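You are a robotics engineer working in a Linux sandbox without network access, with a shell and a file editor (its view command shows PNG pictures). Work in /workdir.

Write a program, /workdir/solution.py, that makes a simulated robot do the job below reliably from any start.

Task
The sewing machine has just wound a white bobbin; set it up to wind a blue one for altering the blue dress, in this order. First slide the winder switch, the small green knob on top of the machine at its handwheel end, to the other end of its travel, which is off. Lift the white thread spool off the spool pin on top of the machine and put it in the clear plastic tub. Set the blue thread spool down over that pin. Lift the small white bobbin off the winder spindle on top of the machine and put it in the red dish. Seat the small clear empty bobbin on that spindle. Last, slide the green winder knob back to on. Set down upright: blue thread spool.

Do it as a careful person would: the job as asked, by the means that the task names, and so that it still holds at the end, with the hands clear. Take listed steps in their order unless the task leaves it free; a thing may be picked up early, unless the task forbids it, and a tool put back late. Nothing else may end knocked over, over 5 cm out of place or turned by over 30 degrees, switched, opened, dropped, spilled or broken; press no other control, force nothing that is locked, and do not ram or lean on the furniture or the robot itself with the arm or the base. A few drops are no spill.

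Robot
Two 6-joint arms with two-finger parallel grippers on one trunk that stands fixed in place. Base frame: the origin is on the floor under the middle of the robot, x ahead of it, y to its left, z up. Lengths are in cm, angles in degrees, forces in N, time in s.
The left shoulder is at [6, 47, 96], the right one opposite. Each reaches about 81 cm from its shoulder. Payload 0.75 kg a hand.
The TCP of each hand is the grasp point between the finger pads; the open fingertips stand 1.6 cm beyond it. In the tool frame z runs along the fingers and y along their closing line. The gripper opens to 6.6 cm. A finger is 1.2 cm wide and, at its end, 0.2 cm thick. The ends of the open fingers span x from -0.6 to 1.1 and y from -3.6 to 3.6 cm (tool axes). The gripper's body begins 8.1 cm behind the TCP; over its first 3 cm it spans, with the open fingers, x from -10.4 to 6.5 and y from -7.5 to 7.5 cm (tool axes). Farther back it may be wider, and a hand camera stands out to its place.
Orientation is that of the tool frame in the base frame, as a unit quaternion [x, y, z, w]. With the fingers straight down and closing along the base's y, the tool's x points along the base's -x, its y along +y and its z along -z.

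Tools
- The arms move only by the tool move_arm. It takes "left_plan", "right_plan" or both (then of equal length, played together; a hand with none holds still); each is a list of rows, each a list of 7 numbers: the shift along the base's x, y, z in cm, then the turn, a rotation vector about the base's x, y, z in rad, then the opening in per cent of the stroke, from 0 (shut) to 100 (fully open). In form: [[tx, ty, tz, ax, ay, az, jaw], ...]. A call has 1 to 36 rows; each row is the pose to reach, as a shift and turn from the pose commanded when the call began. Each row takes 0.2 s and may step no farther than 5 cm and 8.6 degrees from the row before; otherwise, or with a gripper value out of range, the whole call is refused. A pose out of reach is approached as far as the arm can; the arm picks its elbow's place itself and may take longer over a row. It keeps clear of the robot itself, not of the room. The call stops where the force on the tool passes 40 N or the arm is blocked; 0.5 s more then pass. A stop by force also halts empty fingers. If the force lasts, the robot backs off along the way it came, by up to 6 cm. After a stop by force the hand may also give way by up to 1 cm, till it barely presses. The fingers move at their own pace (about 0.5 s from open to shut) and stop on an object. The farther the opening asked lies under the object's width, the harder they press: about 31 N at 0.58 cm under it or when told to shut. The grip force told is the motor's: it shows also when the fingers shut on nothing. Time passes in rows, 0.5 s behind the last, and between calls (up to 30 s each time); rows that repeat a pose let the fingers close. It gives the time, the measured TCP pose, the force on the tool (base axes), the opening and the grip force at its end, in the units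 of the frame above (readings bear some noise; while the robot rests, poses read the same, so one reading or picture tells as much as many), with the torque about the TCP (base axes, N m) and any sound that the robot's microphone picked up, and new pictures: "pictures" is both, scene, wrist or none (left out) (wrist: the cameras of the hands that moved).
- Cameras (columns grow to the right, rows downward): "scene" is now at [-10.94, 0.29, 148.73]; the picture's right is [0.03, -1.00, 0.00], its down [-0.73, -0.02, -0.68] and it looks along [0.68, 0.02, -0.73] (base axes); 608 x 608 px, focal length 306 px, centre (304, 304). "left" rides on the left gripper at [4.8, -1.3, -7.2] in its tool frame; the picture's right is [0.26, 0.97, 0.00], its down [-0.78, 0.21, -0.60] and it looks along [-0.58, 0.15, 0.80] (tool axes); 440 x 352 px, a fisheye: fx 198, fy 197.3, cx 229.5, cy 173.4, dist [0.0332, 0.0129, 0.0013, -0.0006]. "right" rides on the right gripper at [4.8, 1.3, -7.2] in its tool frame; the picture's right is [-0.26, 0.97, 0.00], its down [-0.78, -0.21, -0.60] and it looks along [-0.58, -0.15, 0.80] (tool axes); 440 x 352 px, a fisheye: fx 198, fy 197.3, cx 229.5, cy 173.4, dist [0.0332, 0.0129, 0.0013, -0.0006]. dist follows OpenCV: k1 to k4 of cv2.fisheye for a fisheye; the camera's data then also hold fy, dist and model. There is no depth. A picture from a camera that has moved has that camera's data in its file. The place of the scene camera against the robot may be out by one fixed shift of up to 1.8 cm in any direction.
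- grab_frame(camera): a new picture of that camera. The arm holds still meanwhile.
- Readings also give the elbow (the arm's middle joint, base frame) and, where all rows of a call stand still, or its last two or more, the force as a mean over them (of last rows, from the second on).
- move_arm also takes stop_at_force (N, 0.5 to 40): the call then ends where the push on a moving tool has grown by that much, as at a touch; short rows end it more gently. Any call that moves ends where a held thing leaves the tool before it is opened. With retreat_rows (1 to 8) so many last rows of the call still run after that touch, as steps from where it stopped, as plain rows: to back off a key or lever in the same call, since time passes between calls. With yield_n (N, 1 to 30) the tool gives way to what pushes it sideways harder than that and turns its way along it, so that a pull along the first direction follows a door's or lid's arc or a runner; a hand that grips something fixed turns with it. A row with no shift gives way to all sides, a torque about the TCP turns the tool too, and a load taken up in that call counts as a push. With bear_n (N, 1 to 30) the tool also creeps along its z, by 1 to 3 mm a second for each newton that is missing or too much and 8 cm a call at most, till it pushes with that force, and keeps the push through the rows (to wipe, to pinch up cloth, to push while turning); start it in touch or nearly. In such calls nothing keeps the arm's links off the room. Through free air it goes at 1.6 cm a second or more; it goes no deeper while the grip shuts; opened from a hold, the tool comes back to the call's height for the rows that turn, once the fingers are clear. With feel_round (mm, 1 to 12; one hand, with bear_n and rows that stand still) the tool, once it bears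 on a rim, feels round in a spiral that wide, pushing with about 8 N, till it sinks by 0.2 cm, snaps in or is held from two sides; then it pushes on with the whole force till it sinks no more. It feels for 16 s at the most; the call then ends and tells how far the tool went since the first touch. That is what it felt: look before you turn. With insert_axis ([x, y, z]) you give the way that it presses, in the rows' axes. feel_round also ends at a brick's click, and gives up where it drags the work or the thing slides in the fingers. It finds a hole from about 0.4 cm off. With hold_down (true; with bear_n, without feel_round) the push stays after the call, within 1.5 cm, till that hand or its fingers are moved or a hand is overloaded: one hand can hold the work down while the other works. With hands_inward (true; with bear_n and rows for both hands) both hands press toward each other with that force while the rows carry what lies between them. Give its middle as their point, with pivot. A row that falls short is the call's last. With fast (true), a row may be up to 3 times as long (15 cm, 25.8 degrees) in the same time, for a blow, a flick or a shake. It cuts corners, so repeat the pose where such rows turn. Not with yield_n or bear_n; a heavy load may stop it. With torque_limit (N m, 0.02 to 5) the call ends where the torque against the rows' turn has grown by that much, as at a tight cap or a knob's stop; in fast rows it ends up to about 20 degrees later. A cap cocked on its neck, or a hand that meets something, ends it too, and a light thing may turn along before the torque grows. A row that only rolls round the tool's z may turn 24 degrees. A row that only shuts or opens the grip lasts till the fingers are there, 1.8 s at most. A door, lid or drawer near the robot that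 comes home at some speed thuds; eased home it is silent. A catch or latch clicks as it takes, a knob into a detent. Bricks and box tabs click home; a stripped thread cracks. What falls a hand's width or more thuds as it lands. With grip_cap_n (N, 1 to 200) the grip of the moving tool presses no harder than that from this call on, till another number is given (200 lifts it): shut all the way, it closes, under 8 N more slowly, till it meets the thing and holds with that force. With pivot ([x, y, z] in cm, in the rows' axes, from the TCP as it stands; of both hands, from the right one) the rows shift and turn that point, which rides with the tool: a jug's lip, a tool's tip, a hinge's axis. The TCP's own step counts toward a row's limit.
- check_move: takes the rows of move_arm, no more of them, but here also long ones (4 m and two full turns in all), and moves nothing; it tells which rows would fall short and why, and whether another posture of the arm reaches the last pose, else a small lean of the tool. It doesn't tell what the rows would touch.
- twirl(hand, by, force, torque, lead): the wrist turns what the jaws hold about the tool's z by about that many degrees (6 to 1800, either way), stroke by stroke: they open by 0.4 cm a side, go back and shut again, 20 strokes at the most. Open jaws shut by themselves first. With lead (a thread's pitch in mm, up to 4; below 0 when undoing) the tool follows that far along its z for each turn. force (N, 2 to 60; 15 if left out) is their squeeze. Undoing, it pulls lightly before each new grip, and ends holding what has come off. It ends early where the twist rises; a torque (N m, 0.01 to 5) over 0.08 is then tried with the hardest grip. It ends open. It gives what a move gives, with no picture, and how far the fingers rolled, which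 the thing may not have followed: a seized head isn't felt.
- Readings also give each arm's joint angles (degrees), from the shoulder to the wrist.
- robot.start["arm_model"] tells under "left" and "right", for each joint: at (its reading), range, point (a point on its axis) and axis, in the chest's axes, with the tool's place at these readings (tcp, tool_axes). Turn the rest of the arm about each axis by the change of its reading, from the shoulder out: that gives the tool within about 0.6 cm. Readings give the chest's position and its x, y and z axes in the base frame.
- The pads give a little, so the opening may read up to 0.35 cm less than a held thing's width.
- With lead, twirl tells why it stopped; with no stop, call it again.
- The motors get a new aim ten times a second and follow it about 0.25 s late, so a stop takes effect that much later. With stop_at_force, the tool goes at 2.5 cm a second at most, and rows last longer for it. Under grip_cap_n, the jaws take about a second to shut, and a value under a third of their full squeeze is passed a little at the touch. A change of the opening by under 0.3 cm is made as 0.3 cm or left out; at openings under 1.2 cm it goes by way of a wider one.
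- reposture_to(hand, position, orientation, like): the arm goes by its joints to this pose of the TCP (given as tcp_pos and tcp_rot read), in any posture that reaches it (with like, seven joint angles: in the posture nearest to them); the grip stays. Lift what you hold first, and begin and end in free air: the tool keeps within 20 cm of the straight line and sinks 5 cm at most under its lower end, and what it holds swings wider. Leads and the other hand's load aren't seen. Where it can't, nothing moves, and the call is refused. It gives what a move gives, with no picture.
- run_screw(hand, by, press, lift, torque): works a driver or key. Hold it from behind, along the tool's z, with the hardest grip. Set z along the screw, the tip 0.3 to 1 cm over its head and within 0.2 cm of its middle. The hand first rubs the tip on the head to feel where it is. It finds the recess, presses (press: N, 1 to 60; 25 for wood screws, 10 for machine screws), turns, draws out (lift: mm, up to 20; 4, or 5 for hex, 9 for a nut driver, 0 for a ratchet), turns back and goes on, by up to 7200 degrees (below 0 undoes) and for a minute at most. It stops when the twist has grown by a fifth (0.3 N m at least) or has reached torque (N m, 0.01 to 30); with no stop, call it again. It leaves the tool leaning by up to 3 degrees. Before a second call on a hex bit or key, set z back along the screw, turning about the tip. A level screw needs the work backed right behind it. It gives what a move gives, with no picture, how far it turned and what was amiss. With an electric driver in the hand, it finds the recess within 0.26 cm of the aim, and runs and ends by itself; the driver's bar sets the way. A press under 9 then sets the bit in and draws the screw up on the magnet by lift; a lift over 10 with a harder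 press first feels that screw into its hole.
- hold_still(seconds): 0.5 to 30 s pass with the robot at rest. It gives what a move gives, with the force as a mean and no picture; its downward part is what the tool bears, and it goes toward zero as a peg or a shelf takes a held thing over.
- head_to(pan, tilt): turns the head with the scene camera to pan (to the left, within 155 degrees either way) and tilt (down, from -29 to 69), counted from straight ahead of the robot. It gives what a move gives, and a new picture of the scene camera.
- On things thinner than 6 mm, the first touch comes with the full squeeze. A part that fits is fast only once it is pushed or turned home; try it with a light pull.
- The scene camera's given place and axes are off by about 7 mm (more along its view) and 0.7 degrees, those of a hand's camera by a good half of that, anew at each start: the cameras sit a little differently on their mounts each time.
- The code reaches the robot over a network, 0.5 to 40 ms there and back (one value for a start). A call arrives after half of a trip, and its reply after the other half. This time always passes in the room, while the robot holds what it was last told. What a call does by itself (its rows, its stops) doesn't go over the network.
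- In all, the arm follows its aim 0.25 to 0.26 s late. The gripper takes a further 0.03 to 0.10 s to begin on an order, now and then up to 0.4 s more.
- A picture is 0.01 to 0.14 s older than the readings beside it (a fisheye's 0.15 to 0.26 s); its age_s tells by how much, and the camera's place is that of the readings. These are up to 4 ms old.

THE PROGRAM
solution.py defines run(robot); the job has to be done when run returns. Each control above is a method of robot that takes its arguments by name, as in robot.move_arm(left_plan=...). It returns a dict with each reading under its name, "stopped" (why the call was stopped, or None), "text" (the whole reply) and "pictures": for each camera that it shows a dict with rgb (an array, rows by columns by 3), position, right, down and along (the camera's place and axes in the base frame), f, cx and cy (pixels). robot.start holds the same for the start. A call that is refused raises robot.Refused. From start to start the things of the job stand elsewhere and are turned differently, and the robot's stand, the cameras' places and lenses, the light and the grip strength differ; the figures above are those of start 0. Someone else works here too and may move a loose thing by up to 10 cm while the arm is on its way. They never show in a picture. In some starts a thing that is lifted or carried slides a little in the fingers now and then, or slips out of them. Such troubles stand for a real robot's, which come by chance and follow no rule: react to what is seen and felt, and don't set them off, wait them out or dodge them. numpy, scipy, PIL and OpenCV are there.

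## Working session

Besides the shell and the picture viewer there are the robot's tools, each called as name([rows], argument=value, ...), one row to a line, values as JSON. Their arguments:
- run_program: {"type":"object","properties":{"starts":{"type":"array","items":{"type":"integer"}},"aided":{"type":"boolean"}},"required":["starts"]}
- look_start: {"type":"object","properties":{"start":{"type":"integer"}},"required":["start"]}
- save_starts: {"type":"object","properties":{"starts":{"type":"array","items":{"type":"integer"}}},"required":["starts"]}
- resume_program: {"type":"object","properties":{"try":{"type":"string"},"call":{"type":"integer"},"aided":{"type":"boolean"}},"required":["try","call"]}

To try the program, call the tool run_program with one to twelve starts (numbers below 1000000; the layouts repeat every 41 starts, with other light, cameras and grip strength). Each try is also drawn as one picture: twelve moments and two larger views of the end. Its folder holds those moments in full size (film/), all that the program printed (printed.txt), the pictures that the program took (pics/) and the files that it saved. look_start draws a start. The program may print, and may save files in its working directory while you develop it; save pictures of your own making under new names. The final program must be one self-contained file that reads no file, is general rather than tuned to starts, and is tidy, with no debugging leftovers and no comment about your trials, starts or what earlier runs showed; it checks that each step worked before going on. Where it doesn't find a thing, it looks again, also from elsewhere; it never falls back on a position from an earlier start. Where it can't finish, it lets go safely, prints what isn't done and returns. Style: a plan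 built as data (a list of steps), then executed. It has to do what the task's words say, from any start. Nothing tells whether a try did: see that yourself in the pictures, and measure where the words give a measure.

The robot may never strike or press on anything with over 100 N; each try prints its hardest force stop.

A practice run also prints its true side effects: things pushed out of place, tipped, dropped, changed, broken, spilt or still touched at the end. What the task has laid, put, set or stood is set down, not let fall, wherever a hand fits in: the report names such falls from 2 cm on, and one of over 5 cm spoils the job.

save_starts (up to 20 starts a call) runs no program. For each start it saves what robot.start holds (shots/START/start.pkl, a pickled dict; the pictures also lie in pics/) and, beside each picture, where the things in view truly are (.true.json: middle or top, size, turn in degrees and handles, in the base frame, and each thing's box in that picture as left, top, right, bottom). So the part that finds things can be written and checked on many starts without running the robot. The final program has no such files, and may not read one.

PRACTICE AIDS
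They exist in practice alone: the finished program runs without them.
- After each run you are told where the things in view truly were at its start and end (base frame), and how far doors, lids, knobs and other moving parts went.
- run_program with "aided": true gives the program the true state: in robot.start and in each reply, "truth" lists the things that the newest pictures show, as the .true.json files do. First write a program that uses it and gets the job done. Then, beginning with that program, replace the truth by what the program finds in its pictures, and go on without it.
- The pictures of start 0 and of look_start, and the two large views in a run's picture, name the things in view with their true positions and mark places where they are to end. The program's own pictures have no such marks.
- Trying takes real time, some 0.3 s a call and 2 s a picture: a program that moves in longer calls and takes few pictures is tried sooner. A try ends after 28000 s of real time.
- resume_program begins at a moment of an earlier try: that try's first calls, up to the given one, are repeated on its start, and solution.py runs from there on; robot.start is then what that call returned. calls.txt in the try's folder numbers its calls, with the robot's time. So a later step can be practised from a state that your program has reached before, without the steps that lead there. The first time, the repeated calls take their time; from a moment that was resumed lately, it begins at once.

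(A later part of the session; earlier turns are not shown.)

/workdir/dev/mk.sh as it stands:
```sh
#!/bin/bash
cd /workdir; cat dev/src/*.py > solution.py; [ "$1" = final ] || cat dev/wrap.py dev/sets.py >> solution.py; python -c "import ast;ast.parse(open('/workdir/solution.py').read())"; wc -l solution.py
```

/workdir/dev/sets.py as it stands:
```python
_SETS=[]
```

run_program(starts=[30,31,32,33,34,35,36,37,38,39,40])

```text
start 30: the program ran to its end; ended at 382 s after 157 calls; force stops 0; side effects: none; picture: runs/018_start30/film.png
truly, at the start (base frame, cm): thread spool middle [53.0, -6.0, 106.4], turned -90.0 degrees; notions tub middle [49.9, 34.8, 78.5], turned 167.0 degrees; thread spool middle [52.5, -38.9, 78.1], turned 85.0 degrees; spool pin top [53.0, -6.0, 104.3], turned -90.0 degrees; wound bobbin middle [51.0, -14.5, 105.0], turned -90.0 degrees; pin dish middle [41.4, -39.3, 77.5], turned -160.0 degrees; bobbin winder top [51.0, -14.5, 104.4], turned -90.0 degrees; handwheel middle [51.5, -22.1, 98.8], turned to -0.0 degrees (shut 0.0, open 360.0); stitch pattern dial middle [43.8, -14.3, 98.1], turned to 0.0 degrees (shut 0.0, open 90.0); power switch middle [48.0, -21.1, 86.4], slid to -0.0 (shut 0.0, open 1.4); stitch length dial middle [43.8, -14.3, 90.5], turned to 0.0 degrees (shut 0.0, open 180.0)
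truly, at the end (base frame, cm): thread spool middle [50.0, 34.8, 78.5], turned -141.0 degrees; notions tub middle [49.9, 34.8, 78.5], turned 167.0 degrees; thread spool middle [52.9, -5.9, 106.4], turned 76.0 degrees; spool pin top [53.0, -6.0, 104.3], turned -90.0 degrees; wound bobbin middle [41.6, -39.1, 79.0], turned 176.0 degrees; pin dish middle [41.4, -39.3, 77.5], turned -160.0 degrees; empty bobbin middle [51.0, -14.5, 105.0], turned 6.0 degrees; bobbin winder top [51.0, -14.5, 104.4], turned -90.0 degrees; handwheel middle [51.5, -22.1, 98.8], turned to 0.0 degrees (shut 0.0, open 360.0); stitch pattern dial middle [43.8, -14.2, 98.1], turned to 0.0 degrees (shut 0.0, open 90.0); winder spindle middle [51.0, -14.5, 104.8], turned to -1.0 degrees (shut 0.0, open 360.0); power switch middle [48.0, -21.1, 86.4], slid to -0.0 (shut 0.0, open 1.4); stitch length dial middle [43.8, -14.2, 90.5], turned to 0.0 degrees (shut 0.0, open 180.0)
truly, parts that move: handwheel turns from 0 (shut) to 360 (open) degrees: -0 at the start, -0 to -0 on the way, 0 at the end; stitch pattern dial turns from 0 (shut) to 90 (open) degrees: 0 at the start, 0 to 0 on the way, 0 at the end; power switch slides from 0 (shut) to 14 (open) mm: -0 at the start, -0 to -0 on the way, -0 at the end; stitch length dial turns from 0 (shut) to 180 (open) degrees: 0 at the start, 0 to 0 on the way, 0 at the end; reverse lever slides from 0 (shut) to 12 (open) mm: -0 at the start, -0 to -0 on the way, -0 at the end; presser foot lever turns from 0 (shut) to 20 (open) degrees: 19.9 at the start, 19.7 to 19.9 on the way, 19.7 at the end; start button slides from 0 (shut) to 2 (open) mm: -0 at the start, -0 to -0 on the way, -0 at the end; presser foot slides from 0 (shut) to 10 (open) mm: 8.9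 at the start, 8.9 to 8.9 on the way, 8.9 at the end
done: the machine is set up to wind the blue bobbin

start 31: the program ran to its end; ended at 353 s after 166 calls; force stops 0; side effects: none; picture: runs/018_start31/film.png
truly, at the start (base frame, cm): winder switch middle [51.0, -17.2, 104.9], slid to 1.4 (shut 0.0, open 1.4); thread spool middle [53.0, -6.0, 106.4], turned -90.0 degrees; notions tub middle [39.3, 54.9, 78.5], turned 20.0 degrees; thread spool middle [54.5, -30.3, 78.1], turned 158.0 degrees; spool pin top [53.0, -6.0, 104.3], turned -90.0 degrees; wound bobbin middle [51.0, -14.5, 105.0], turned -90.0 degrees; pin dish middle [43.1, -38.4, 77.5], turned 130.0 degrees; empty bobbin middle [55.5, -39.1, 76.6], turned -34.0 degrees; bobbin winder top [51.0, -14.5, 104.4], turned -90.0 degrees; handwheel middle [51.5, -22.1, 98.8], turned to -0.0 degrees (shut 0.0, open 360.0); stitch pattern dial middle [43.8, -14.3, 98.1], turned to 0.0 degrees (shut 0.0, open 90.0); stitch length dial middle [43.8, -14.3, 90.5], turned to 0.0 degrees (shut 0.0, open 180.0)
truly, at the end (base frame, cm): winder switch middle [51.0, -17.2, 104.9], slid to 1.4 (shut 0.0, open 1.4); thread spool middle [39.6, 54.9, 78.5], turned -101.0 degrees; notions tub middle [39.4, 54.9, 78.5], turned 20.0 degrees; thread spool middle [53.1, -6.0, 106.4], turned 109.0 degrees; spool pin top [53.0, -6.0, 104.3], turned -90.0 degrees; wound bobbin middle [43.2, -38.5, 79.0], turned -91.0 degrees; pin dish middle [43.1, -38.4, 77.5], turned 130.0 degrees; empty bobbin middle [51.0, -14.5, 105.0], turned 15.0 degrees; bobbin winder top [51.0, -14.5, 104.4], turned -90.0 degrees; handwheel middle [51.5, -22.1, 98.8], turned to 0.0 degrees (shut 0.0, open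 360.0); stitch pattern dial middle [43.8, -14.2, 98.1], turned to 0.0 degrees (shut 0.0, open 90.0); winder spindle middle [51.0, -14.5, 104.8], turned to -7.1 degrees (shut 0.0, open 360.0); power switch middle [48.0, -21.1, 86.4], slid to -0.0 (shut 0.0, open 1.4); stitch length dial middle [43.8, -14.2, 90.5], turned to 0.0 degrees (shut 0.0, open 180.0)
truly, parts that move: winder switch slides from 0 (shut) to 14 (open) mm: 14 at the start, -0 to 14 on the way, 14 at the end; handwheel turns from 0 (shut) to 360 (open) degrees: -0 at the start, -0 to -0 on the way, 0 at the end; stitch pattern dial turns from 0 (shut) to 90 (open) degrees: 0 at the start, 0 to 0 on the way, 0 at the end; stitch length dial turns from 0 (shut) to 180 (open) degrees: 0 at the start, 0 to 0 on the way, 0 at the end; reverse lever slides from 0 (shut) to 12 (open) mm: -0 at the start, -0 to -0 on the way, -0 at the end; presser foot lever turns from 0 (shut) to 20 (open) degrees: 19.9 at the start, 19.6 to 19.9 on the way, 19.6 at the end; start button slides from 0 (shut) to 2 (open) mm: -0 at the start, -0 to -0 on the way, -0 at the end; power switch slides from 0 (shut) to 14 (open) mm: -0 at the start, -0 to -0 on the way, -0 at the end
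done: the machine is set up to wind the blue bobbin

start 32: the program ran to its end; ended at 359 s after 163 calls; force stops 0; side effects: none; picture: runs/018_start32/film.png
truly, at the start (base frame, cm): winder switch middle [51.0, -17.2, 104.9], slid to 1.4 (shut 0.0, open 1.4); thread spool middle [53.0, -6.0, 106.4], turned -90.0 degrees; notions tub middle [44.1, 61.6, 78.5], turned -176.0 degrees; thread spool middle [57.9, -34.9, 78.1], turned -22.0 degrees; spool pin top [53.0, -6.0, 104.3], turned -90.0 degrees; wound bobbin middle [51.0, -14.5, 105.0], turned -90.0 degrees; pin dish middle [42.2, -30.2, 77.5], turned 172.0 degrees; empty bobbin middle [50.6, -24.4, 76.6], turned -176.0 degrees; bobbin winder top [51.0, -14.5, 104.4], turned -90.0 degrees; handwheel middle [51.5, -22.1, 98.8], turned to -0.0 degrees (shut 0.0, open 360.0); stitch pattern dial middle [43.8, -14.3, 98.1], turned to 0.0 degrees (shut 0.0, open 90.0); power switch middle [48.0, -21.1, 86.4], slid to -0.0 (shut 0.0, open 1.4); stitch length dial middle [43.8, -14.3, 90.5], turned to 0.0 degrees (shut 0.0, open 180.0)
truly, at the end (base frame, cm): winder switch middle [51.0, -17.2, 104.9], slid to 1.4 (shut 0.0, open 1.4); thread spool middle [44.1, 61.7, 78.5], turned 51.0 degrees; notions tub middle [44.3, 61.7, 78.5], turned -176.0 degrees; thread spool middle [53.1, -5.9, 106.4], turned -31.0 degrees; spool pin top [53.0, -6.0, 104.3], turned -90.0 degrees; wound bobbin middle [42.3, -30.1, 79.0], turned -161.0 degrees; pin dish middle [42.2, -30.2, 77.5], turned 172.0 degrees; empty bobbin middle [51.0, -14.5, 105.0], turned 154.0 degrees; bobbin winder top [51.0, -14.5, 104.4], turned -90.0 degrees; handwheel middle [51.5, -22.1, 98.8], turned to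 0.1 degrees (shut 0.0, open 360.0); stitch pattern dial middle [43.8, -14.2, 98.1], turned to 0.0 degrees (shut 0.0, open 90.0); winder spindle middle [51.0, -14.5, 104.8], turned to -2.1 degrees (shut 0.0, open 360.0); power switch middle [48.0, -21.1, 86.4], slid to -0.0 (shut 0.0, open 1.4); stitch length dial middle [43.8, -14.2, 90.5], turned to 0.0 degrees (shut 0.0, open 180.0)
truly, parts that move: winder switch slides from 0 (shut) to 14 (open) mm: 14 at the start, -0 to 14 on the way, 14 at the end; handwheel turns from 0 (shut) to 360 (open) degrees: -0 at the start, -0 to 0.1 on the way, 0.1 at the end; stitch pattern dial turns from 0 (shut) to 90 (open) degrees: 0 at the start, 0 to 0 on the way, 0 at the end; power switch slides from 0 (shut) to 14 (open) mm: -0 at the start, -0 to -0 on the way, -0 at the end; stitch length dial turns from 0 (shut) to 180 (open) degrees: 0 at the start, 0 to 0 on the way, 0 at the end; reverse lever slides from 0 (shut) to 12 (open) mm: -0 at the start, -0 to -0 on the way, -0 at the end; presser foot lever turns from 0 (shut) to 20 (open) degrees: 19.9 at the start, 19.6 to 19.9 on the way, 19.6 at the end; winder spindle turns from 0 (shut) to 360 (open) degrees: -0 at the start, -2.2 to -0 on the way, -2.1 at the end
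done: the machine is set up to wind the blue bobbin

start 33: the program ran to its end; ended at 328 s after 147 calls; force stops 0; side effects: none; picture: runs/018_start33/film.png
truly, at the start (base frame, cm): winder switch middle [51.0, -17.2, 104.9], slid to 1.4 (shut 0.0, open 1.4); thread spool middle [53.0, -6.0, 106.4], turned -90.0 degrees; notions tub middle [51.3, 60.1, 78.5], turned -6.0 degrees; thread spool middle [53.6, -24.1, 78.1], turned 104.0 degrees; spool pin top [53.0, -6.0, 104.3], turned -90.0 degrees; wound bobbin middle [51.0, -14.5, 105.0], turned -90.0 degrees; pin dish middle [39.2, -36.7, 77.5], turned 84.0 degrees; empty bobbin middle [48.6, -32.2, 76.6], turned -114.0 degrees; bobbin winder top [51.0, -14.5, 104.4], turned -90.0 degrees; handwheel middle [51.5, -22.1, 98.8], turned to -0.0 degrees (shut 0.0, open 360.0); stitch pattern dial middle [43.8, -14.3, 98.1], turned to 0.0 degrees (shut 0.0, open 90.0); stitch length dial middle [43.8, -14.3, 90.5], turned to 0.0 degrees (shut 0.0, open 180.0)
truly, at the end (base frame, cm): winder switch middle [51.0, -17.2, 104.9], slid to 1.4 (shut 0.0, open 1.4); thread spool middle [51.5, 60.4, 78.5], turned 51.0 degrees; notions tub middle [51.4, 60.1, 78.5], turned -6.0 degrees; thread spool middle [53.1, -6.0, 106.4], turned 54.0 degrees; spool pin top [53.0, -6.0, 104.3], turned -90.0 degrees; wound bobbin middle [39.2, -36.5, 79.0], turned -171.0 degrees; pin dish middle [39.2, -36.7, 77.5], turned 84.0 degrees; empty bobbin middle [51.0, -14.5, 105.0], turned -163.0 degrees; bobbin winder top [51.0, -14.5, 104.4], turned -90.0 degrees; handwheel middle [51.5, -22.1, 98.8], turned to 0.0 degrees (shut 0.0, open 360.0); stitch pattern dial middle [43.8, -14.2, 98.1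], turned to 0.0 degrees (shut 0.0, open 90.0); power switch middle [48.0, -21.1, 86.4], slid to -0.0 (shut 0.0, open 1.4); stitch length dial middle [43.8, -14.2, 90.5], turned to 0.0 degrees (shut 0.0, open 180.0)
truly, parts that move: winder switch slides from 0 (shut) to 14 (open) mm: 14 at the start, -0 to 14 on the way, 14 at the end; handwheel turns from 0 (shut) to 360 (open) degrees: -0 at the start, -0 to -0 on the way, 0 at the end; stitch pattern dial turns from 0 (shut) to 90 (open) degrees: 0 at the start, 0 to 0 on the way, 0 at the end; stitch length dial turns from 0 (shut) to 180 (open) degrees: 0 at the start, 0 to 0 on the way, 0 at the end; reverse lever slides from 0 (shut) to 12 (open) mm: -0 at the start, -0 to -0 on the way, -0 at the end; presser foot lever turns from 0 (shut) to 20 (open) degrees: 19.9 at the start, 19.7 to 19.9 on the way, 19.7 at the end; start button slides from 0 (shut) to 2 (open) mm: -0 at the start, -0 to -0 on the way, -0 at the end; power switch slides from 0 (shut) to 14 (open) mm: -0 at the start, -0 to -0 on the way, -0 at the end
done: the machine is set up to wind the blue bobbin

start 34: the program ran to its end; ended at 395 s after 163 calls; force stops 0; side effects: none; picture: runs/018_start34/film.png
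truly, at the start (base frame, cm): thread spool middle [53.0, -6.0, 106.4], turned -90.0 degrees; notions tub middle [42.8, 60.4, 78.5], turned -138.0 degrees; thread spool middle [44.0, -24.7, 78.1], turned 106.0 degrees; spool pin top [53.0, -6.0, 104.3], turned -90.0 degrees; wound bobbin middle [51.0, -14.5, 105.0], turned -90.0 degrees; pin dish middle [48.9, -40.4, 77.5], turned -71.0 degrees; bobbin winder top [51.0, -14.5, 104.4], turned -90.0 degrees; handwheel middle [51.5, -22.1, 98.8], turned to -0.0 degrees (shut 0.0, open 360.0); stitch pattern dial middle [43.8, -14.3, 98.1], turned to 0.0 degrees (shut 0.0, open 90.0); stitch length dial middle [43.8, -14.3, 90.5], turned to 0.0 degrees (shut 0.0, open 180.0)
truly, at the end (base frame, cm): thread spool middle [43.0, 60.4, 78.5], turned -123.0 degrees; notions tub middle [42.9, 60.4, 78.5], turned -138.0 degrees; thread spool middle [53.0, -5.9, 106.4], turned 73.0 degrees; spool pin top [53.0, -6.0, 104.3], turned -90.0 degrees; wound bobbin middle [49.1, -40.3, 79.0], turned -116.0 degrees; pin dish middle [48.9, -40.4, 77.5], turned -71.0 degrees; empty bobbin middle [51.0, -14.5, 105.0], turned -18.0 degrees; bobbin winder top [51.0, -14.5, 104.4], turned -90.0 degrees; handwheel middle [51.5, -22.1, 98.8], turned to -0.0 degrees (shut 0.0, open 360.0); stitch pattern dial middle [43.8, -14.3, 98.1], turned to 0.0 degrees (shut 0.0, open 90.0); power switch middle [48.0, -21.1, 86.4], slid to -0.0 (shut 0.0, open 1.4); stitch length dial middle [43.8, -14.3, 90.5], turned to 0.0 degrees (shut 0.0, open 180.0)
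truly, parts that move: handwheel turns from 0 (shut) to 360 (open) degrees: -0 at the start, -0 to -0 on the way, -0 at the end; stitch pattern dial turns from 0 (shut) to 90 (open) degrees: 0 at the start, 0 to 0 on the way, 0 at the end; stitch length dial turns from 0 (shut) to 180 (open) degrees: 0 at the start, 0 to 0 on the way, 0 at the end; reverse lever slides from 0 (shut) to 12 (open) mm: -0 at the start, -0 to -0 on the way, -0 at the end; presser foot lever turns from 0 (shut) to 20 (open) degrees: 19.9 at the start, 19.7 to 19.9 on the way, 19.7 at the end; start button slides from 0 (shut) to 2 (open) mm: -0 at the start, -0 to -0 on the way, -0 at the end; needle slides from 0 (shut) to 29 (open) mm: 0.9 at the start, 0.9 to 1.3 on the way, 1.3 at the end; presser foot slides from 0 (shut) to 10 (open) mm: 8.9 at the start, 8.9 to 8.9 on the way, 8.9 at the end
done: the machine is set up to wind the blue bobbin

start 35: the program ran to its end; ended at 363 s after 176 calls; force stops 0; side effects: none; picture: runs/018_start35/film.png
truly, at the start (base frame, cm): winder switch middle [51.0, -17.2, 104.9], slid to 1.4 (shut 0.0, open 1.4); thread spool middle [53.0, -6.0, 106.4], turned -90.0 degrees; notions tub middle [48.8, 45.0, 78.5], turned -120.0 degrees; thread spool middle [51.0, -25.5, 78.1], turned 147.0 degrees; spool pin top [53.0, -6.0, 104.3], turned -90.0 degrees; wound bobbin middle [51.0, -14.5, 105.0], turned -90.0 degrees; pin dish middle [40.4, -37.3, 77.5], turned -1.0 degrees; empty bobbin middle [55.2, -43.1, 76.6], turned 150.0 degrees; bobbin winder top [51.0, -14.5, 104.4], turned -90.0 degrees; handwheel middle [51.5, -22.1, 98.8], turned to -0.0 degrees (shut 0.0, open 360.0); stitch pattern dial middle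 [43.8, -14.3, 98.1], turned to 0.0 degrees (shut 0.0, open 90.0); stitch length dial middle [43.8, -14.3, 90.5], turned to 0.0 degrees (shut 0.0, open 180.0)
truly, at the end (base frame, cm): winder switch middle [51.0, -17.2, 104.9], slid to 1.4 (shut 0.0, open 1.4); thread spool middle [49.1, 45.0, 78.5], turned -82.0 degrees; notions tub middle [48.8, 45.0, 78.5], turned -120.0 degrees; thread spool middle [53.1, -6.0, 106.4], turned 107.0 degrees; spool pin top [53.0, -6.0, 104.3], turned -90.0 degrees; wound bobbin middle [40.5, -37.2, 79.0], turned -79.0 degrees; pin dish middle [40.4, -37.3, 77.5], turned -1.0 degrees; empty bobbin middle [51.0, -14.5, 105.0], turned 156.0 degrees; bobbin winder top [51.0, -14.5, 104.4], turned -90.0 degrees; handwheel middle [51.5, -22.1, 98.8], turned to 0.0 degrees (shut 0.0, open 360.0); stitch pattern dial middle [43.8, -14.3, 98.1], turned to 0.0 degrees (shut 0.0, open 90.0); power switch middle [48.0, -21.1, 86.4], slid to -0.0 (shut 0.0, open 1.4); stitch length dial middle [43.8, -14.3, 90.5], turned to 0.0 degrees (shut 0.0, open 180.0)
truly, parts that move: winder switch slides from 0 (shut) to 14 (open) mm: 14 at the start, -0 to 14 on the way, 14 at the end; handwheel turns from 0 (shut) to 360 (open) degrees: -0 at the start, -0 to -0 on the way, 0 at the end; stitch pattern dial turns from 0 (shut) to 90 (open) degrees: 0 at the start, 0 to 0 on the way, 0 at the end; stitch length dial turns from 0 (shut) to 180 (open) degrees: 0 at the start, 0 to 0 on the way, 0 at the end; reverse lever slides from 0 (shut) to 12 (open) mm: -0 at the start, -0 to -0 on the way, -0 at the end; presser foot lever turns from 0 (shut) to 20 (open) degrees: 19.9 at the start, 19.6 to 19.9 on the way, 19.6 at the end; start button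 slides from 0 (shut) to 2 (open) mm: -0 at the start, -0 to -0 on the way, -0 at the end; power switch slides from 0 (shut) to 14 (open) mm: -0 at the start, -0 to -0 on the way, -0 at the end
done: the machine is set up to wind the blue bobbin

start 36: the program ran to its end; ended at 341 s after 156 calls; force stops 0; side effects: none; picture: runs/018_start36/film.png
truly, at the start (base frame, cm): winder switch middle [51.0, -17.2, 104.9], slid to 1.4 (shut 0.0, open 1.4); thread spool middle [53.0, -6.0, 106.4], turned -90.0 degrees; notions tub middle [38.5, 46.7, 78.5], turned -123.0 degrees; thread spool middle [49.3, -38.9, 78.1], turned 153.0 degrees; spool pin top [53.0, -6.0, 104.3], turned -90.0 degrees; wound bobbin middle [51.0, -14.5, 105.0], turned -90.0 degrees; pin dish middle [38.5, -34.2, 77.5], turned -154.0 degrees; bobbin winder top [51.0, -14.5, 104.4], turned -90.0 degrees; handwheel middle [51.5, -22.1, 98.8], turned to -0.0 degrees (shut 0.0, open 360.0); stitch pattern dial middle [43.8, -14.3, 98.1], turned to 0.0 degrees (shut 0.0, open 90.0); stitch length dial middle [43.8, -14.3, 90.5], turned to 0.0 degrees (shut 0.0, open 180.0)
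truly, at the end (base frame, cm): winder switch middle [51.0, -17.2, 104.9], slid to 1.4 (shut 0.0, open 1.4); thread spool middle [38.9, 46.6, 78.5], turned -77.0 degrees; notions tub middle [38.8, 46.7, 78.5], turned -123.0 degrees; thread spool middle [53.1, -5.9, 106.4], turned 149.0 degrees; spool pin top [53.0, -6.0, 104.3], turned -90.0 degrees; wound bobbin middle [38.8, -34.0, 79.0], turned -161.0 degrees; pin dish middle [38.5, -34.2, 77.5], turned -154.0 degrees; empty bobbin middle [51.0, -14.5, 105.0], turned -126.0 degrees; bobbin winder top [51.0, -14.5, 104.4], turned -90.0 degrees; handwheel middle [51.5, -22.1, 98.8], turned to -0.0 degrees (shut 0.0, open 360.0); stitch pattern dial middle [43.8, -14.2, 98.1], turned to 0.0 degrees (shut 0.0, open 90.0); power switch middle [48.0, -21.1, 86.4], slid to -0.0 (shut 0.0, open 1.4); stitch length dial middle [43.8, -14.2, 90.5], turned to 0.0 degrees (shut 0.0, open 180.0)
truly, parts that move: winder switch slides from 0 (shut) to 14 (open) mm: 14 at the start, -0 to 14 on the way, 14 at the end; handwheel turns from 0 (shut) to 360 (open) degrees: -0 at the start, -0 to -0 on the way, -0 at the end; stitch pattern dial turns from 0 (shut) to 90 (open) degrees: 0 at the start, 0 to 0 on the way, 0 at the end; stitch length dial turns from 0 (shut) to 180 (open) degrees: 0 at the start, 0 to 0 on the way, 0 at the end; reverse lever slides from 0 (shut) to 12 (open) mm: -0 at the start, -0 to -0 on the way, -0 at the end; presser foot lever turns from 0 (shut) to 20 (open) degrees: 19.9 at the start, 19.7 to 19.9 on the way, 19.7 at the end; presser foot slides from 0 (shut) to 10 (open) mm: 8.9 at the start, 8.9 to 8.9 on the way, 8.9 at the end; power switch slides from 0 (shut) to 14 (open) mm: -0 at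 the start, -0 to -0 on the way, -0 at the end
done: the machine is set up to wind the blue bobbin

start 37: the program ran to its end; ended at 1204 s after 728 calls; force stops 0; side effects: none; picture: runs/018_start37/film.png
truly, at the start (base frame, cm): winder switch middle [51.8, 20.4, 104.9], slid to 1.4 (shut 0.0, open 1.4); thread spool middle [45.3, 29.7, 106.4], turned -45.0 degrees; notions tub middle [-1.8, 68.4, 78.5], turned 63.0 degrees; thread spool middle [47.0, 8.1, 78.1], turned -162.0 degrees; spool pin top [45.3, 29.7, 104.3], turned -45.0 degrees; wound bobbin middle [49.9, 22.3, 105.0], turned -45.0 degrees; pin dish middle [61.2, -5.7, 77.5], turned 170.0 degrees; empty bobbin middle [55.0, 8.5, 76.6], turned 82.0 degrees; bobbin winder top [49.9, 22.3, 104.4], turned -45.0 degrees; start button middle [29.4, 36.2, 93.1], slid to -0.0 (shut 0.0, open 0.2); presser foot lever middle [35.7, 32.6, 93.8], turned to 19.9 degrees (shut 0.0, open 20.0); needle middle [34.0, 37.8, 90.5], slid to 0.09 (shut 0.0, open 2.9); reverse lever middle [39.6, 23.9, 96.9], slid to -0.0 (shut 0.0, open 1.2); sewing machine middle [39.4, 33.1, 92.7], turned -45.0 degrees; bobbin cover middle [29.5, 33.8, 83.3], slid to 0.0 (shut 0.0, open 3.8); stitch pattern dial middle [44.6, 17.4, 98.1], turned to 0.0 degrees (shut 0.0, open 90.0)
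truly, at the end (base frame, cm): winder switch middle [50.8, 19.4, 104.9], slid to 0.0 (shut 0.0, open 1.4); thread spool middle [45.1, 29.7, 106.4], turned 153.0 degrees; spool pin top [45.3, 29.7, 104.3], turned -45.0 degrees; wound bobbin middle [39.0, 32.2, 104.8], turned -3.0 degrees; pin dish middle [61.2, -5.7, 77.5], turned 170.0 degrees; empty bobbin middle [55.0, 8.5, 76.6], turned 82.0 degrees; bobbin winder top [49.9, 22.3, 104.4], turned -45.0 degrees; start button middle [29.4, 36.2, 93.1], slid to -0.0 (shut 0.0, open 0.2); presser foot lever middle [35.7, 32.6, 93.7], turned to 18.4 degrees (shut 0.0, open 20.0); needle middle [34.0, 37.8, 90.1], slid to 0.56 (shut 0.0, open 2.9); presser foot middle [34.9, 39.1, 87.9], slid to 0.83 (shut 0.0, open 1.0); reverse lever middle [39.6, 23.9, 96.9], slid to -0.0 (shut 0.0, open 1.2); sewing machine middle [39.4, 33.1, 92.7], turned -45.0 degrees; winder spindle middle [49.9, 22.3, 104.8], turned to 0.6 degrees (shut 0.0, open 360.0); bobbin cover middle [29.5, 33.8, 83.3], slid to -0.0 (shut 0.0, open 3.8); wound bobbin middle [30.5, 34.8, 82.4], turned -45.0 degrees
truly, parts that move: winder switch slides from 0 (shut) to 14 (open) mm: 14 at the start, -0 to 14 on the way, 0 at the end; start button slides from 0 (shut) to 2 (open) mm: -0 at the start, -0 to -0 on the way, -0 at the end; presser foot lever turns from 0 (shut) to 20 (open) degrees: 19.9 at the start, 18.4 to 19.9 on the way, 18.4 at the end; needle slides from 0 (shut) to 29 (open) mm: 0.9 at the start, 0.9 to 5.6 on the way, 5.6 at the end; reverse lever slides from 0 (shut) to 12 (open) mm: -0 at the start, -0 to -0 on the way, -0 at the end; bobbin cover slides from 0 (shut) to 38 (open) mm: 0 at the start, 0 to 0 on the way, -0 at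 the end; stitch pattern dial turns from 0 (shut) to 90 (open) degrees: 0 at the start, 0 to 0 on the way, 0 at the end; handwheel turns from 0 (shut) to 360 (open) degrees: -0 at the start, -0 to -0 on the way, 0 at the end
not done: put the white bobbin in the dish (the white bobbin is no longer where it was)
not done: seat the clear bobbin on the spindle
not done: slide the winder switch to on

start 38: the program ran to its end; ended at 318 s after 144 calls; force stops 0; side effects: none; picture: runs/018_start38/film.png
truly, at the start (base frame, cm): winder switch middle [51.0, -17.2, 104.9], slid to 1.4 (shut 0.0, open 1.4); thread spool middle [53.0, -6.0, 106.4], turned -90.0 degrees; notions tub middle [41.5, 54.4, 78.5], turned -144.0 degrees; thread spool middle [55.1, -34.5, 78.1], turned 99.0 degrees; spool pin top [53.0, -6.0, 104.3], turned -90.0 degrees; wound bobbin middle [51.0, -14.5, 105.0], turned -90.0 degrees; pin dish middle [41.0, -34.0, 77.5], turned -110.0 degrees; empty bobbin middle [54.7, -28.5, 76.6], turned 62.0 degrees; bobbin winder top [51.0, -14.5, 104.4], turned -90.0 degrees; handwheel middle [51.5, -22.1, 98.8], turned to -0.0 degrees (shut 0.0, open 360.0); stitch pattern dial middle [43.8, -14.3, 98.1], turned to 0.0 degrees (shut 0.0, open 90.0); power switch middle [48.0, -21.1, 86.4], slid to -0.0 (shut 0.0, open 1.4); stitch length dial middle [43.8, -14.3, 90.5], turned to 0.0 degrees (shut 0.0, open 180.0)
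truly, at the end (base frame, cm): winder switch middle [51.0, -17.2, 104.9], slid to 1.4 (shut 0.0, open 1.4); thread spool middle [41.4, 54.5, 78.5], turned -85.0 degrees; notions tub middle [41.5, 54.4, 78.5], turned -144.0 degrees; thread spool middle [53.0, -5.9, 106.4], turned 88.0 degrees; spool pin top [53.0, -6.0, 104.3], turned -90.0 degrees; wound bobbin middle [41.3, -33.9, 79.0], turned -161.0 degrees; pin dish middle [41.0, -34.0, 77.5], turned -110.0 degrees; empty bobbin middle [51.0, -14.5, 105.0], turned 74.0 degrees; bobbin winder top [51.0, -14.5, 104.4], turned -90.0 degrees; handwheel middle [51.5, -22.1, 98.8], turned to 0.0 degrees (shut 0.0, open 360.0); stitch pattern dial middle [43.8, -14.2, 98.1], turned to 0.0 degrees (shut 0.0, open 90.0); power switch middle [48.0, -21.1, 86.4], slid to -0.0 (shut 0.0, open 1.4); stitch length dial middle [43.8, -14.2, 90.5], turned to 0.0 degrees (shut 0.0, open 180.0)
truly, parts that move: winder switch slides from 0 (shut) to 14 (open) mm: 14 at the start, -0 to 14 on the way, 14 at the end; handwheel turns from 0 (shut) to 360 (open) degrees: -0 at the start, -0 to -0 on the way, 0 at the end; stitch pattern dial turns from 0 (shut) to 90 (open) degrees: 0 at the start, 0 to 0 on the way, 0 at the end; power switch slides from 0 (shut) to 14 (open) mm: -0 at the start, -0 to -0 on the way, -0 at the end; stitch length dial turns from 0 (shut) to 180 (open) degrees: 0 at the start, 0 to 0 on the way, 0 at the end; reverse lever slides from 0 (shut) to 12 (open) mm: -0 at the start, -0 to -0 on the way, -0 at the end; presser foot lever turns from 0 (shut) to 20 (open) degrees: 19.9 at the start, 19.7 to 19.9 on the way, 19.7 at the end; winder spindle turns from 0 (shut) to 360 (open) degrees: -0 at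 the start, -0 to 1.2 on the way, 0.9 at the end
done: the machine is set up to wind the blue bobbin

start 39: the program ran to its end; ended at 317 s after 139 calls; force stops 0; side effects: none; picture: runs/018_start39/film.png
truly, at the start (base frame, cm): winder switch middle [41.0, -17.2, 104.9], slid to 1.4 (shut 0.0, open 1.4); thread spool middle [43.0, -6.0, 106.4], turned -90.0 degrees; notions tub middle [38.7, 57.6, 78.5], turned -62.0 degrees; thread spool middle [37.9, -27.1, 78.1], turned 81.0 degrees; spool pin top [43.0, -6.0, 104.3], turned -90.0 degrees; wound bobbin middle [41.0, -14.5, 105.0], turned -90.0 degrees; pin dish middle [34.7, -36.0, 77.5], turned 172.0 degrees; empty bobbin middle [44.1, -39.4, 76.6], turned 16.0 degrees; bobbin winder top [41.0, -14.5, 104.4], turned -90.0 degrees; handwheel middle [41.5, -22.1, 98.8], turned to -0.0 degrees (shut 0.0, open 360.0); stitch pattern dial middle [33.8, -14.3, 98.1], turned to 0.0 degrees (shut 0.0, open 90.0); power switch middle [38.0, -21.1, 86.4], slid to -0.0 (shut 0.0, open 1.4); stitch length dial middle [33.8, -14.3, 90.5], turned to 0.0 degrees (shut 0.0, open 180.0); start button middle [36.3, 9.8, 93.1], slid to -0.0 (shut 0.0, open 0.2)
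truly, at the end (base frame, cm): winder switch middle [41.0, -17.2, 104.9], slid to 1.4 (shut 0.0, open 1.4); thread spool middle [39.2, 57.9, 78.5], turned -4.0 degrees; notions tub middle [39.1, 57.7, 78.5], turned -62.0 degrees; thread spool middle [43.1, -5.9, 106.4], turned 52.0 degrees; spool pin top [43.0, -6.0, 104.3], turned -90.0 degrees; wound bobbin middle [34.8, -36.1, 79.0], turned -70.0 degrees; pin dish middle [34.7, -36.0, 77.5], turned 172.0 degrees; empty bobbin middle [41.0, -14.5, 105.0], turned 118.0 degrees; bobbin winder top [41.0, -14.5, 104.4], turned -90.0 degrees; handwheel middle [41.5, -22.1, 98.8], turned to 0.0 degrees (shut 0.0, open 360.0); winder spindle middle [41.0, -14.5, 104.8], turned to -4.6 degrees (shut 0.0, open 360.0); stitch pattern dial middle [33.8, -14.2, 98.1], turned to 0.0 degrees (shut 0.0, open 90.0); power switch middle [38.0, -21.1, 86.4], slid to -0.0 (shut 0.0, open 1.4); stitch length dial middle [33.8, -14.2, 90.5], turned to 0.0 degrees (shut 0.0, open 180.0); start button middle [36.3, 9.8, 93.1], slid to -0.0 (shut 0.0, open 0.2)
truly, parts that move: winder switch slides from 0 (shut) to 14 (open) mm: 14 at the start, -0 to 14 on the way, 14 at the end; handwheel turns from 0 (shut) to 360 (open) degrees: -0 at the start, -0 to -0 on the way, 0 at the end; stitch pattern dial turns from 0 (shut) to 90 (open) degrees: 0 at the start, 0 to 0 on the way, 0 at the end; power switch slides from 0 (shut) to 14 (open) mm: -0 at the start, -0 to -0 on the way, -0 at the end; stitch length dial turns from 0 (shut) to 180 (open) degrees: 0 at the start, 0 to 0 on the way, 0 at the end; start button slides from 0 (shut) to 2 (open) mm: -0 at the start, -0 to -0 on the way, -0 at the end; reverse lever slides from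 0 (shut) to 12 (open) mm: -0 at the start, -0 to -0 on the way, -0 at the end; presser foot lever turns from 0 (shut) to 20 (open) degrees: 19.9 at the start, 19.6 to 19.9 on the way, 19.6 at the end
done: the machine is set up to wind the blue bobbin

start 40: the program ran to its end; ended at 353 s after 169 calls; force stops 0; side effects: none; picture: runs/018_start40/film.png
truly, at the start (base frame, cm): winder switch middle [51.0, -17.2, 104.9], slid to 1.4 (shut 0.0, open 1.4); thread spool middle [53.0, -6.0, 106.4], turned -90.0 degrees; notions tub middle [48.6, 49.7, 78.5], turned -136.0 degrees; thread spool middle [52.8, -33.6, 78.1], turned -139.0 degrees; spool pin top [53.0, -6.0, 104.3], turned -90.0 degrees; wound bobbin middle [51.0, -14.5, 105.0], turned -90.0 degrees; pin dish middle [40.6, -37.9, 77.5], turned 59.0 degrees; empty bobbin middle [57.7, -26.0, 76.6], turned 144.0 degrees; bobbin winder top [51.0, -14.5, 104.4], turned -90.0 degrees; handwheel middle [51.5, -22.1, 98.8], turned to -0.0 degrees (shut 0.0, open 360.0); stitch pattern dial middle [43.8, -14.3, 98.1], turned to 0.0 degrees (shut 0.0, open 90.0); stitch length dial middle [43.8, -14.3, 90.5], turned to 0.0 degrees (shut 0.0, open 180.0)
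truly, at the end (base frame, cm): winder switch middle [51.0, -17.2, 104.9], slid to 1.4 (shut 0.0, open 1.4); thread spool middle [48.7, 49.7, 78.5], turned -91.0 degrees; notions tub middle [48.7, 49.7, 78.5], turned -136.0 degrees; thread spool middle [53.1, -6.0, 106.4], turned -159.0 degrees; spool pin top [53.0, -6.0, 104.3], turned -90.0 degrees; wound bobbin middle [40.5, -37.7, 79.0], turned -171.0 degrees; pin dish middle [40.6, -37.9, 77.5], turned 59.0 degrees; empty bobbin middle [51.0, -14.5, 105.0], turned 115.0 degrees; bobbin winder top [51.0, -14.5, 104.4], turned -90.0 degrees; handwheel middle [51.5, -22.1, 98.8], turned to 0.0 degrees (shut 0.0, open 360.0); stitch pattern dial middle [43.8, -14.3, 98.1], turned to 0.0 degrees (shut 0.0, open 90.0); power switch middle [48.0, -21.1, 86.4], slid to -0.0 (shut 0.0, open 1.4); stitch length dial middle [43.8, -14.3, 90.5], turned to 0.0 degrees (shut 0.0, open 180.0)
truly, parts that move: winder switch slides from 0 (shut) to 14 (open) mm: 14 at the start, -0 to 14 on the way, 14 at the end; handwheel turns from 0 (shut) to 360 (open) degrees: -0 at the start, -0 to -0 on the way, 0 at the end; stitch pattern dial turns from 0 (shut) to 90 (open) degrees: 0 at the start, 0 to 0 on the way, 0 at the end; stitch length dial turns from 0 (shut) to 180 (open) degrees: 0 at the start, 0 to 0 on the way, 0 at the end; reverse lever slides from 0 (shut) to 12 (open) mm: -0 at the start, -0 to -0 on the way, -0 at the end; presser foot lever turns from 0 (shut) to 20 (open) degrees: 19.9 at the start, 19.7 to 19.9 on the way, 19.7 at the end; start button slides from 0 (shut) to 2 (open) mm: -0 at the start, -0 to -0 on the way, -0 at the end; power switch slides from 0 (shut) to 14 (open) mm: -0 at the start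, -0 to -0 on the way, -0 at the end
done: the machine is set up to wind the blue bobbin
```

View /workdir/runs/018_start37/film.png

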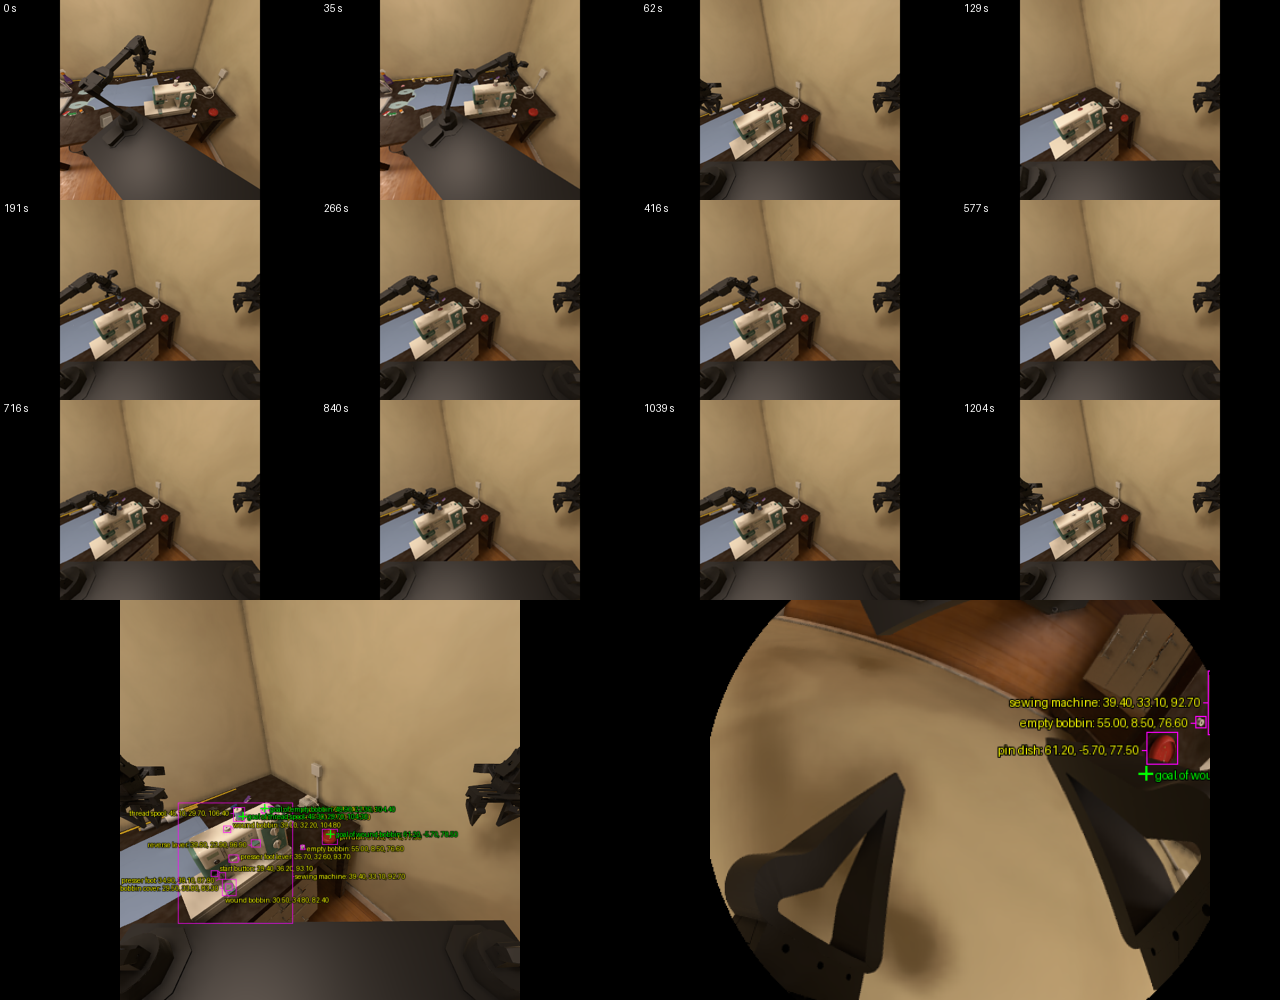

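```bash
cd /workdir; dev/mk.sh; ls runs/018_start37 | head; cat dev/mock.py
```

```text
1618 solution.py
calls.txt
film
film.png
pics
printed.txt
solution.py
import sys; sys.path.insert(0,'/workdir/dev')
import lib
from lib import *
G=lib.__dict__
class Mock:
    class Refused(Exception): pass
    def __init__(s,st):
        s.start=st; s.cmd={h:pose(st[h+'_tcp_pos'],Rotation.from_quat(st[h+'_tcp_rot']).as_matrix()) for h in SHOULDERS}; s.r=dict(st); s.t=0; s.minq=9; s.n=0
    def move_arm(s,pictures='none',**k):
        h='left' if 'left_plan' in k else 'right'; rows=np.array(k[h+'_plan']); c=s.cmd[h]; last=c; s.n+=1
        assert len(rows)<=36
        for r in rows:
            T=pose(c[:3,3]+r[:3],Rotation.from_rotvec(r[3:6]).as_matrix()@c[:3,:3])
            assert norm(T[:3,3]-last[:3,3])<5 and norm(rotvec(T@inv(last)))<8.6*DEG; last=T
        s.cmd[h]=T; s.t+=.2*len(rows)+.5
        a=s.room.arms[h]; q=unchain(inv(a.shoulder)@T); q=q+Lag().expected(q,np.zeros(6)); T=a.shoulder@chain(q)[0]
        w=rows[-1,6]*.066
        if w<.1: w=2*s.want.kind.radius
        s.r.update({h+'_tcp_pos':T[:3,3],h+'_tcp_rot':Rotation.from_matrix(T[:3,:3]).as_quat(),h+'_width':w,'stopped':None}); return dict(s.r)
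def trial(s,edit=None,verbose=False):
    T=truth(s); M=mpose(T); rob=Mock(shot(s)); place={}
    for t in T:
        if 'centre' in t and t['centre'][2]<82: place[{'notions tub':'tub','thread spool':'blue spool','pin dish':'dish','empty bobbin':'clear bobbin'}[t['name']]]=inv(M)@pose((*t['centre'][:2],76),about_z(t['yaw']*DEG))
    place.setdefault('clear bobbin',pose((0,-11,0)))
    if edit: M=edit(M,place)
    notes=[]
    def find_machine(room):
        rob.room=room; room.stand=np.r_[M[:3,3],rotvec(M)[2]]; room.arms={h:Arm(room,h) for h in SHOULDERS}
    def look(a): a.mount=np.eye(4); return True
    def search(room,t):
        if t.name!='tub': look_at(nearest_arm(room,RIGHT_OF_MACHINE),RIGHT_OF_MACHINE,20)
        for n in (['tub'] if t.name=='tub' else ('blue spool','dish','clear bobbin')): room.things[n].pose=place[n].copy()
    st=[0]
    def read_switch(a):
        if st[0]%2==0: notes.append(f'{a.side[0]}S({np.degrees(np.arctan2(a.tool[1,2],a.tool[0,2])):.0f},{np.degrees(np.arccos(-a.tool[2,2])):.0f})')
        st[0]+=1; return SWITCH[['on','off','off','on'][(st[0]-1)%4]]
    def take(a,t,fr,tilt): rob.want=t; notes.append(f'{a.side[0]}T({np.degrees(np.arctan2(fr[1,0],fr[0,0])):.0f},{tilt})'); return O['take'](a,t,fr,tilt)
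    def way_into(a,b):
        m,w=best_way(a,b,a.load,a.load.pose); notes.append(f'{a.side[0]}P({w and w[1]},{w and w[2]}){m:.1f}'); return O['way_into'](a,b)
    def bg(a,t,b):
        r=O["best_grasp"](a,t,b); r[1] and notes.append(f"{a.side[0]}m{r[0]:.1f}"); return r
    def lower(a,t,d):
        peck=d==.8; a.slide(raised(t,-d if peck else 0),pace=.35,free=False); return 0 if peck else d
    def fp(a,b,c):
        r=O['find_path'](a,b,c)
        if r is None or len(r)>1: notes.append(f'<{r and len(r)}>')
        return r
    def db(a): notes.append('!!')
    Arm.look=look; Lag.learn=lambda *a:None
    G.update(search=search,read_switch=read_switch,sight=lambda *a,**k:True,take=take,way_into=way_into,best_grasp=bg,lower=lower,find_path=fp,draw_back=db,print=lambda s:notes.append(s[:90]) if s[0]=='n' else 0)
    PLAN[0]=(PLAN[0][0],find_machine,{})
    t0=time.time(); run(rob); print(s,M[:2,3],'t%.0f n%d cpu%.0f'%(rob.t,rob.n,time.time()-t0),' '.join(notes),flush=True)
O=dict(G)
if __name__=='__main__':
    for s in map(int,sys.argv[1:]): trial(s)
```

run_program(starts=[37])

```text
start 37: the program ran to its end; ended at 1146 s after 657 calls; force stops 0; side effects: none; picture: runs/019_start37/film.png
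truly, at the start (base frame, cm): winder switch middle [51.8, 20.4, 104.9], slid to 1.4 (shut 0.0, open 1.4); thread spool middle [45.3, 29.7, 106.4], turned -45.0 degrees; notions tub middle [-1.8, 68.4, 78.5], turned 63.0 degrees; thread spool middle [47.0, 8.1, 78.1], turned -162.0 degrees; spool pin top [45.3, 29.7, 104.3], turned -45.0 degrees; wound bobbin middle [49.9, 22.3, 105.0], turned -45.0 degrees; pin dish middle [61.2, -5.7, 77.5], turned 170.0 degrees; empty bobbin middle [55.0, 8.5, 76.6], turned 82.0 degrees; bobbin winder top [49.9, 22.3, 104.4], turned -45.0 degrees; start button middle [29.4, 36.2, 93.1], slid to -0.0 (shut 0.0, open 0.2); presser foot lever middle [35.7, 32.6, 93.8], turned to 19.9 degrees (shut 0.0, open 20.0); needle middle [34.0, 37.8, 90.5], slid to 0.09 (shut 0.0, open 2.9); reverse lever middle [39.6, 23.9, 96.9], slid to -0.0 (shut 0.0, open 1.2); sewing machine middle [39.4, 33.1, 92.7], turned -45.0 degrees; bobbin cover middle [29.5, 33.8, 83.3], slid to 0.0 (shut 0.0, open 3.8); stitch pattern dial middle [44.6, 17.4, 98.1], turned to 0.0 degrees (shut 0.0, open 90.0)
truly, at the end (base frame, cm): winder switch middle [50.8, 19.4, 104.9], slid to 0.0 (shut 0.0, open 1.4); thread spool middle [45.1, 29.7, 106.4], turned 151.0 degrees; spool pin top [45.3, 29.7, 104.3], turned -45.0 degrees; wound bobbin middle [38.9, 32.2, 104.8], turned -2.0 degrees; pin dish middle [61.2, -5.7, 77.5], turned 170.0 degrees; empty bobbin middle [55.0, 8.5, 76.6], turned 82.0 degrees; bobbin winder top [49.9, 22.3, 104.4], turned -45.0 degrees; start button middle [29.4, 36.2, 93.1], slid to -0.0 (shut 0.0, open 0.2); presser foot lever middle [35.7, 32.6, 93.7], turned to 18.6 degrees (shut 0.0, open 20.0); needle middle [34.0, 37.8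, 90.1], slid to 0.48 (shut 0.0, open 2.9); presser foot middle [34.9, 39.1, 87.9], slid to 0.84 (shut 0.0, open 1.0); reverse lever middle [39.6, 23.9, 96.9], slid to -0.0 (shut 0.0, open 1.2); sewing machine middle [39.4, 33.1, 92.7], turned -45.0 degrees; winder spindle middle [49.9, 22.3, 104.8], turned to 0.5 degrees (shut 0.0, open 360.0); bobbin cover middle [29.5, 33.8, 83.3], slid to 0.0 (shut 0.0, open 3.8); wound bobbin middle [30.5, 34.8, 82.4], turned -45.0 degrees
truly, parts that move: winder switch slides from 0 (shut) to 14 (open) mm: 14 at the start, -0 to 14 on the way, 0 at the end; start button slides from 0 (shut) to 2 (open) mm: -0 at the start, -0 to -0 on the way, -0 at the end; presser foot lever turns from 0 (shut) to 20 (open) degrees: 19.9 at the start, 18.6 to 19.9 on the way, 18.6 at the end; needle slides from 0 (shut) to 29 (open) mm: 0.9 at the start, 0.9 to 4.8 on the way, 4.8 at the end; reverse lever slides from 0 (shut) to 12 (open) mm: -0 at the start, -0 to -0 on the way, -0 at the end; bobbin cover slides from 0 (shut) to 38 (open) mm: 0 at the start, 0 to 0 on the way, 0 at the end; stitch pattern dial turns from 0 (shut) to 90 (open) degrees: 0 at the start, 0 to 0 on the way, 0 at the end; handwheel turns from 0 (shut) to 360 (open) degrees: -0 at the start, -0 to -0 on the way, -0 at the end
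not done: put the white bobbin in the dish (the white bobbin does not sit well in the fingers)
not done: seat the clear bobbin on the spindle
not done: slide the winder switch to on
calls 657 cpu 313 troubles ['c285 the white bobbin does not sit well in the fingers', 'c344 the white bobbin does not sit well in the fingers', 'c403 the white bobbin does not sit well in the fingers', 'c464 the white bobbin does not sit well in the fingers', 'c478 the white bobbin is no longer where it was', 'c528 the white bobbin is no longer where it was', 'c585 the white bobbin does not sit well in the fingers', 'c646 the white bobbin does not sit well in the fingers']
```

```bash
cd /workdir; grep -E "^==|best_grasp|way |XX|spot |route|choose|look False|sight .*False" runs/019_start37/log.txt | sed 's/array//g; s/  */ /g' | cut -c1-120 | awk '/call29[0-9]/{exit} {print}' | head -120
```

```text
 choose [-8. 22. 37.]
 choose (-90, 15)
== read_switch call5 ['left']
== read_switch call13 ['left']
== read_switch call24 ['left']
== search call25 ['', 'tub']
 route 2
 spot tub [-6. 62. 0.] False None
 spot tub [-6. 62. 0.] False None
 spot tub [-6. 62. 0.] False None
 spot tub [-6. 62. 0.] False None
 spot tub [-6. 62. 0.] False None
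== look_at call31 ['left', '', '']
 choose [-5.97 62.15 23.49]
 look False tool [-5.87 62.05 23.39] off [ 0.09 -0.22 0.13 0.41 -0.57 0.5 ] left [-0. -0. 0.] [-0. 0. -0.] 
 spot tub [-6. 62. 0.] True (([-4.2 , 69.52, 0. ]), ([-0., 0., 1.]), False)
 best_grasp left white spool 0.27 (-70, 30)
 best_grasp right white spool -inf None
== take call33 ['left', 'white spool', '', '']
 route 2
== stand_in call43 ['left', '', 'tub']
 way (([-4.2 , 69.52, 0.4 ]), -60, 7)
 route 2
 look False tool [-4.2 69.12 11.36] off [ 0.08 -0.26 0.13 0.38 -0.57 0.47] left [ 0. -0. -0.] [-0. -0. -0.] load white s
== let_go call48 ['left', '']
 look False tool [-4.69 70.32 11.29] off [ 0.08 -0.26 0.13 0.38 -0.57 0.47] left [ 0. -0. -0.] [-0. -0. -0.] 
== search call54 ['', 'blue spool']
== look_at call54 ['left', '', '']
 choose [-11.9 -11.53 20.42]
 route 3
 spot dish [ -3. -19. 0.] False (([-11.87, -27.49, 0. ]), ([-0., 0., 1.]), False)
 spot clear bobbin [ -3. -19. 0.] False (([ -6.11, -13.4 , 0. ]), ([ 0., -0., 1.]), False)
 spot blue spool [ -3. -19. 0.] False (([-12.07, -8.01, 0.01]), ([-0., -0., 1.]), False)
 best_grasp left blue spool 0.52 (-20, 30)
 best_grasp right blue spool -inf None
== take call58 ['left', 'blue spool', '', '']
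 route 3
== thread_onto call68 ['left', '']
 way (([ 2. , 8.5, 28.3]), -70, 0)
 route 3
== let_go call229 ['left']
 best_grasp left white bobbin -inf None
 best_grasp right white bobbin -inf None
 best_grasp left white bobbin 0.5 (-110, 20)
 best_grasp right white bobbin -inf None
== take call234 ['left', 'white bobbin', '', '']
 route 2
 sight white bobbin False [ 0. 0. 28.4]
 sight white bobbin False [ 0. 0. 28.4]
== stand_in call245 ['left', '']
 way (([-0.8 , 14.81, 28.14]), -70, 0)
 route 3
== let_go call249 ['left', '']
 best_grasp left white bobbin -inf None
 best_grasp right white bobbin -inf None
 best_grasp left white bobbin 0.8 (-70, 20)
 best_grasp right white bobbin -inf None
== take call254 ['left', 'white bobbin', '', '']
== stand_in call265 ['left', '']
 way (([-0.8 , 14.82, 28.14]), -70, 0)
== let_go call269 ['left', '']
 best_grasp left white bobbin -inf None
 best_grasp right white bobbin -inf None
 best_grasp left white bobbin 0.8 (-70, 20)
 best_grasp right white bobbin -inf None
== take call274 ['left', 'white bobbin', '', '']
 XX c285 the white bobbin does not sit well in the fingers
 choose [-0.74 14.82 37.62]
== stand_in call286 ['left', '']
 way (([-0.8 , 14.82, 28.14]), -70, 0)
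```

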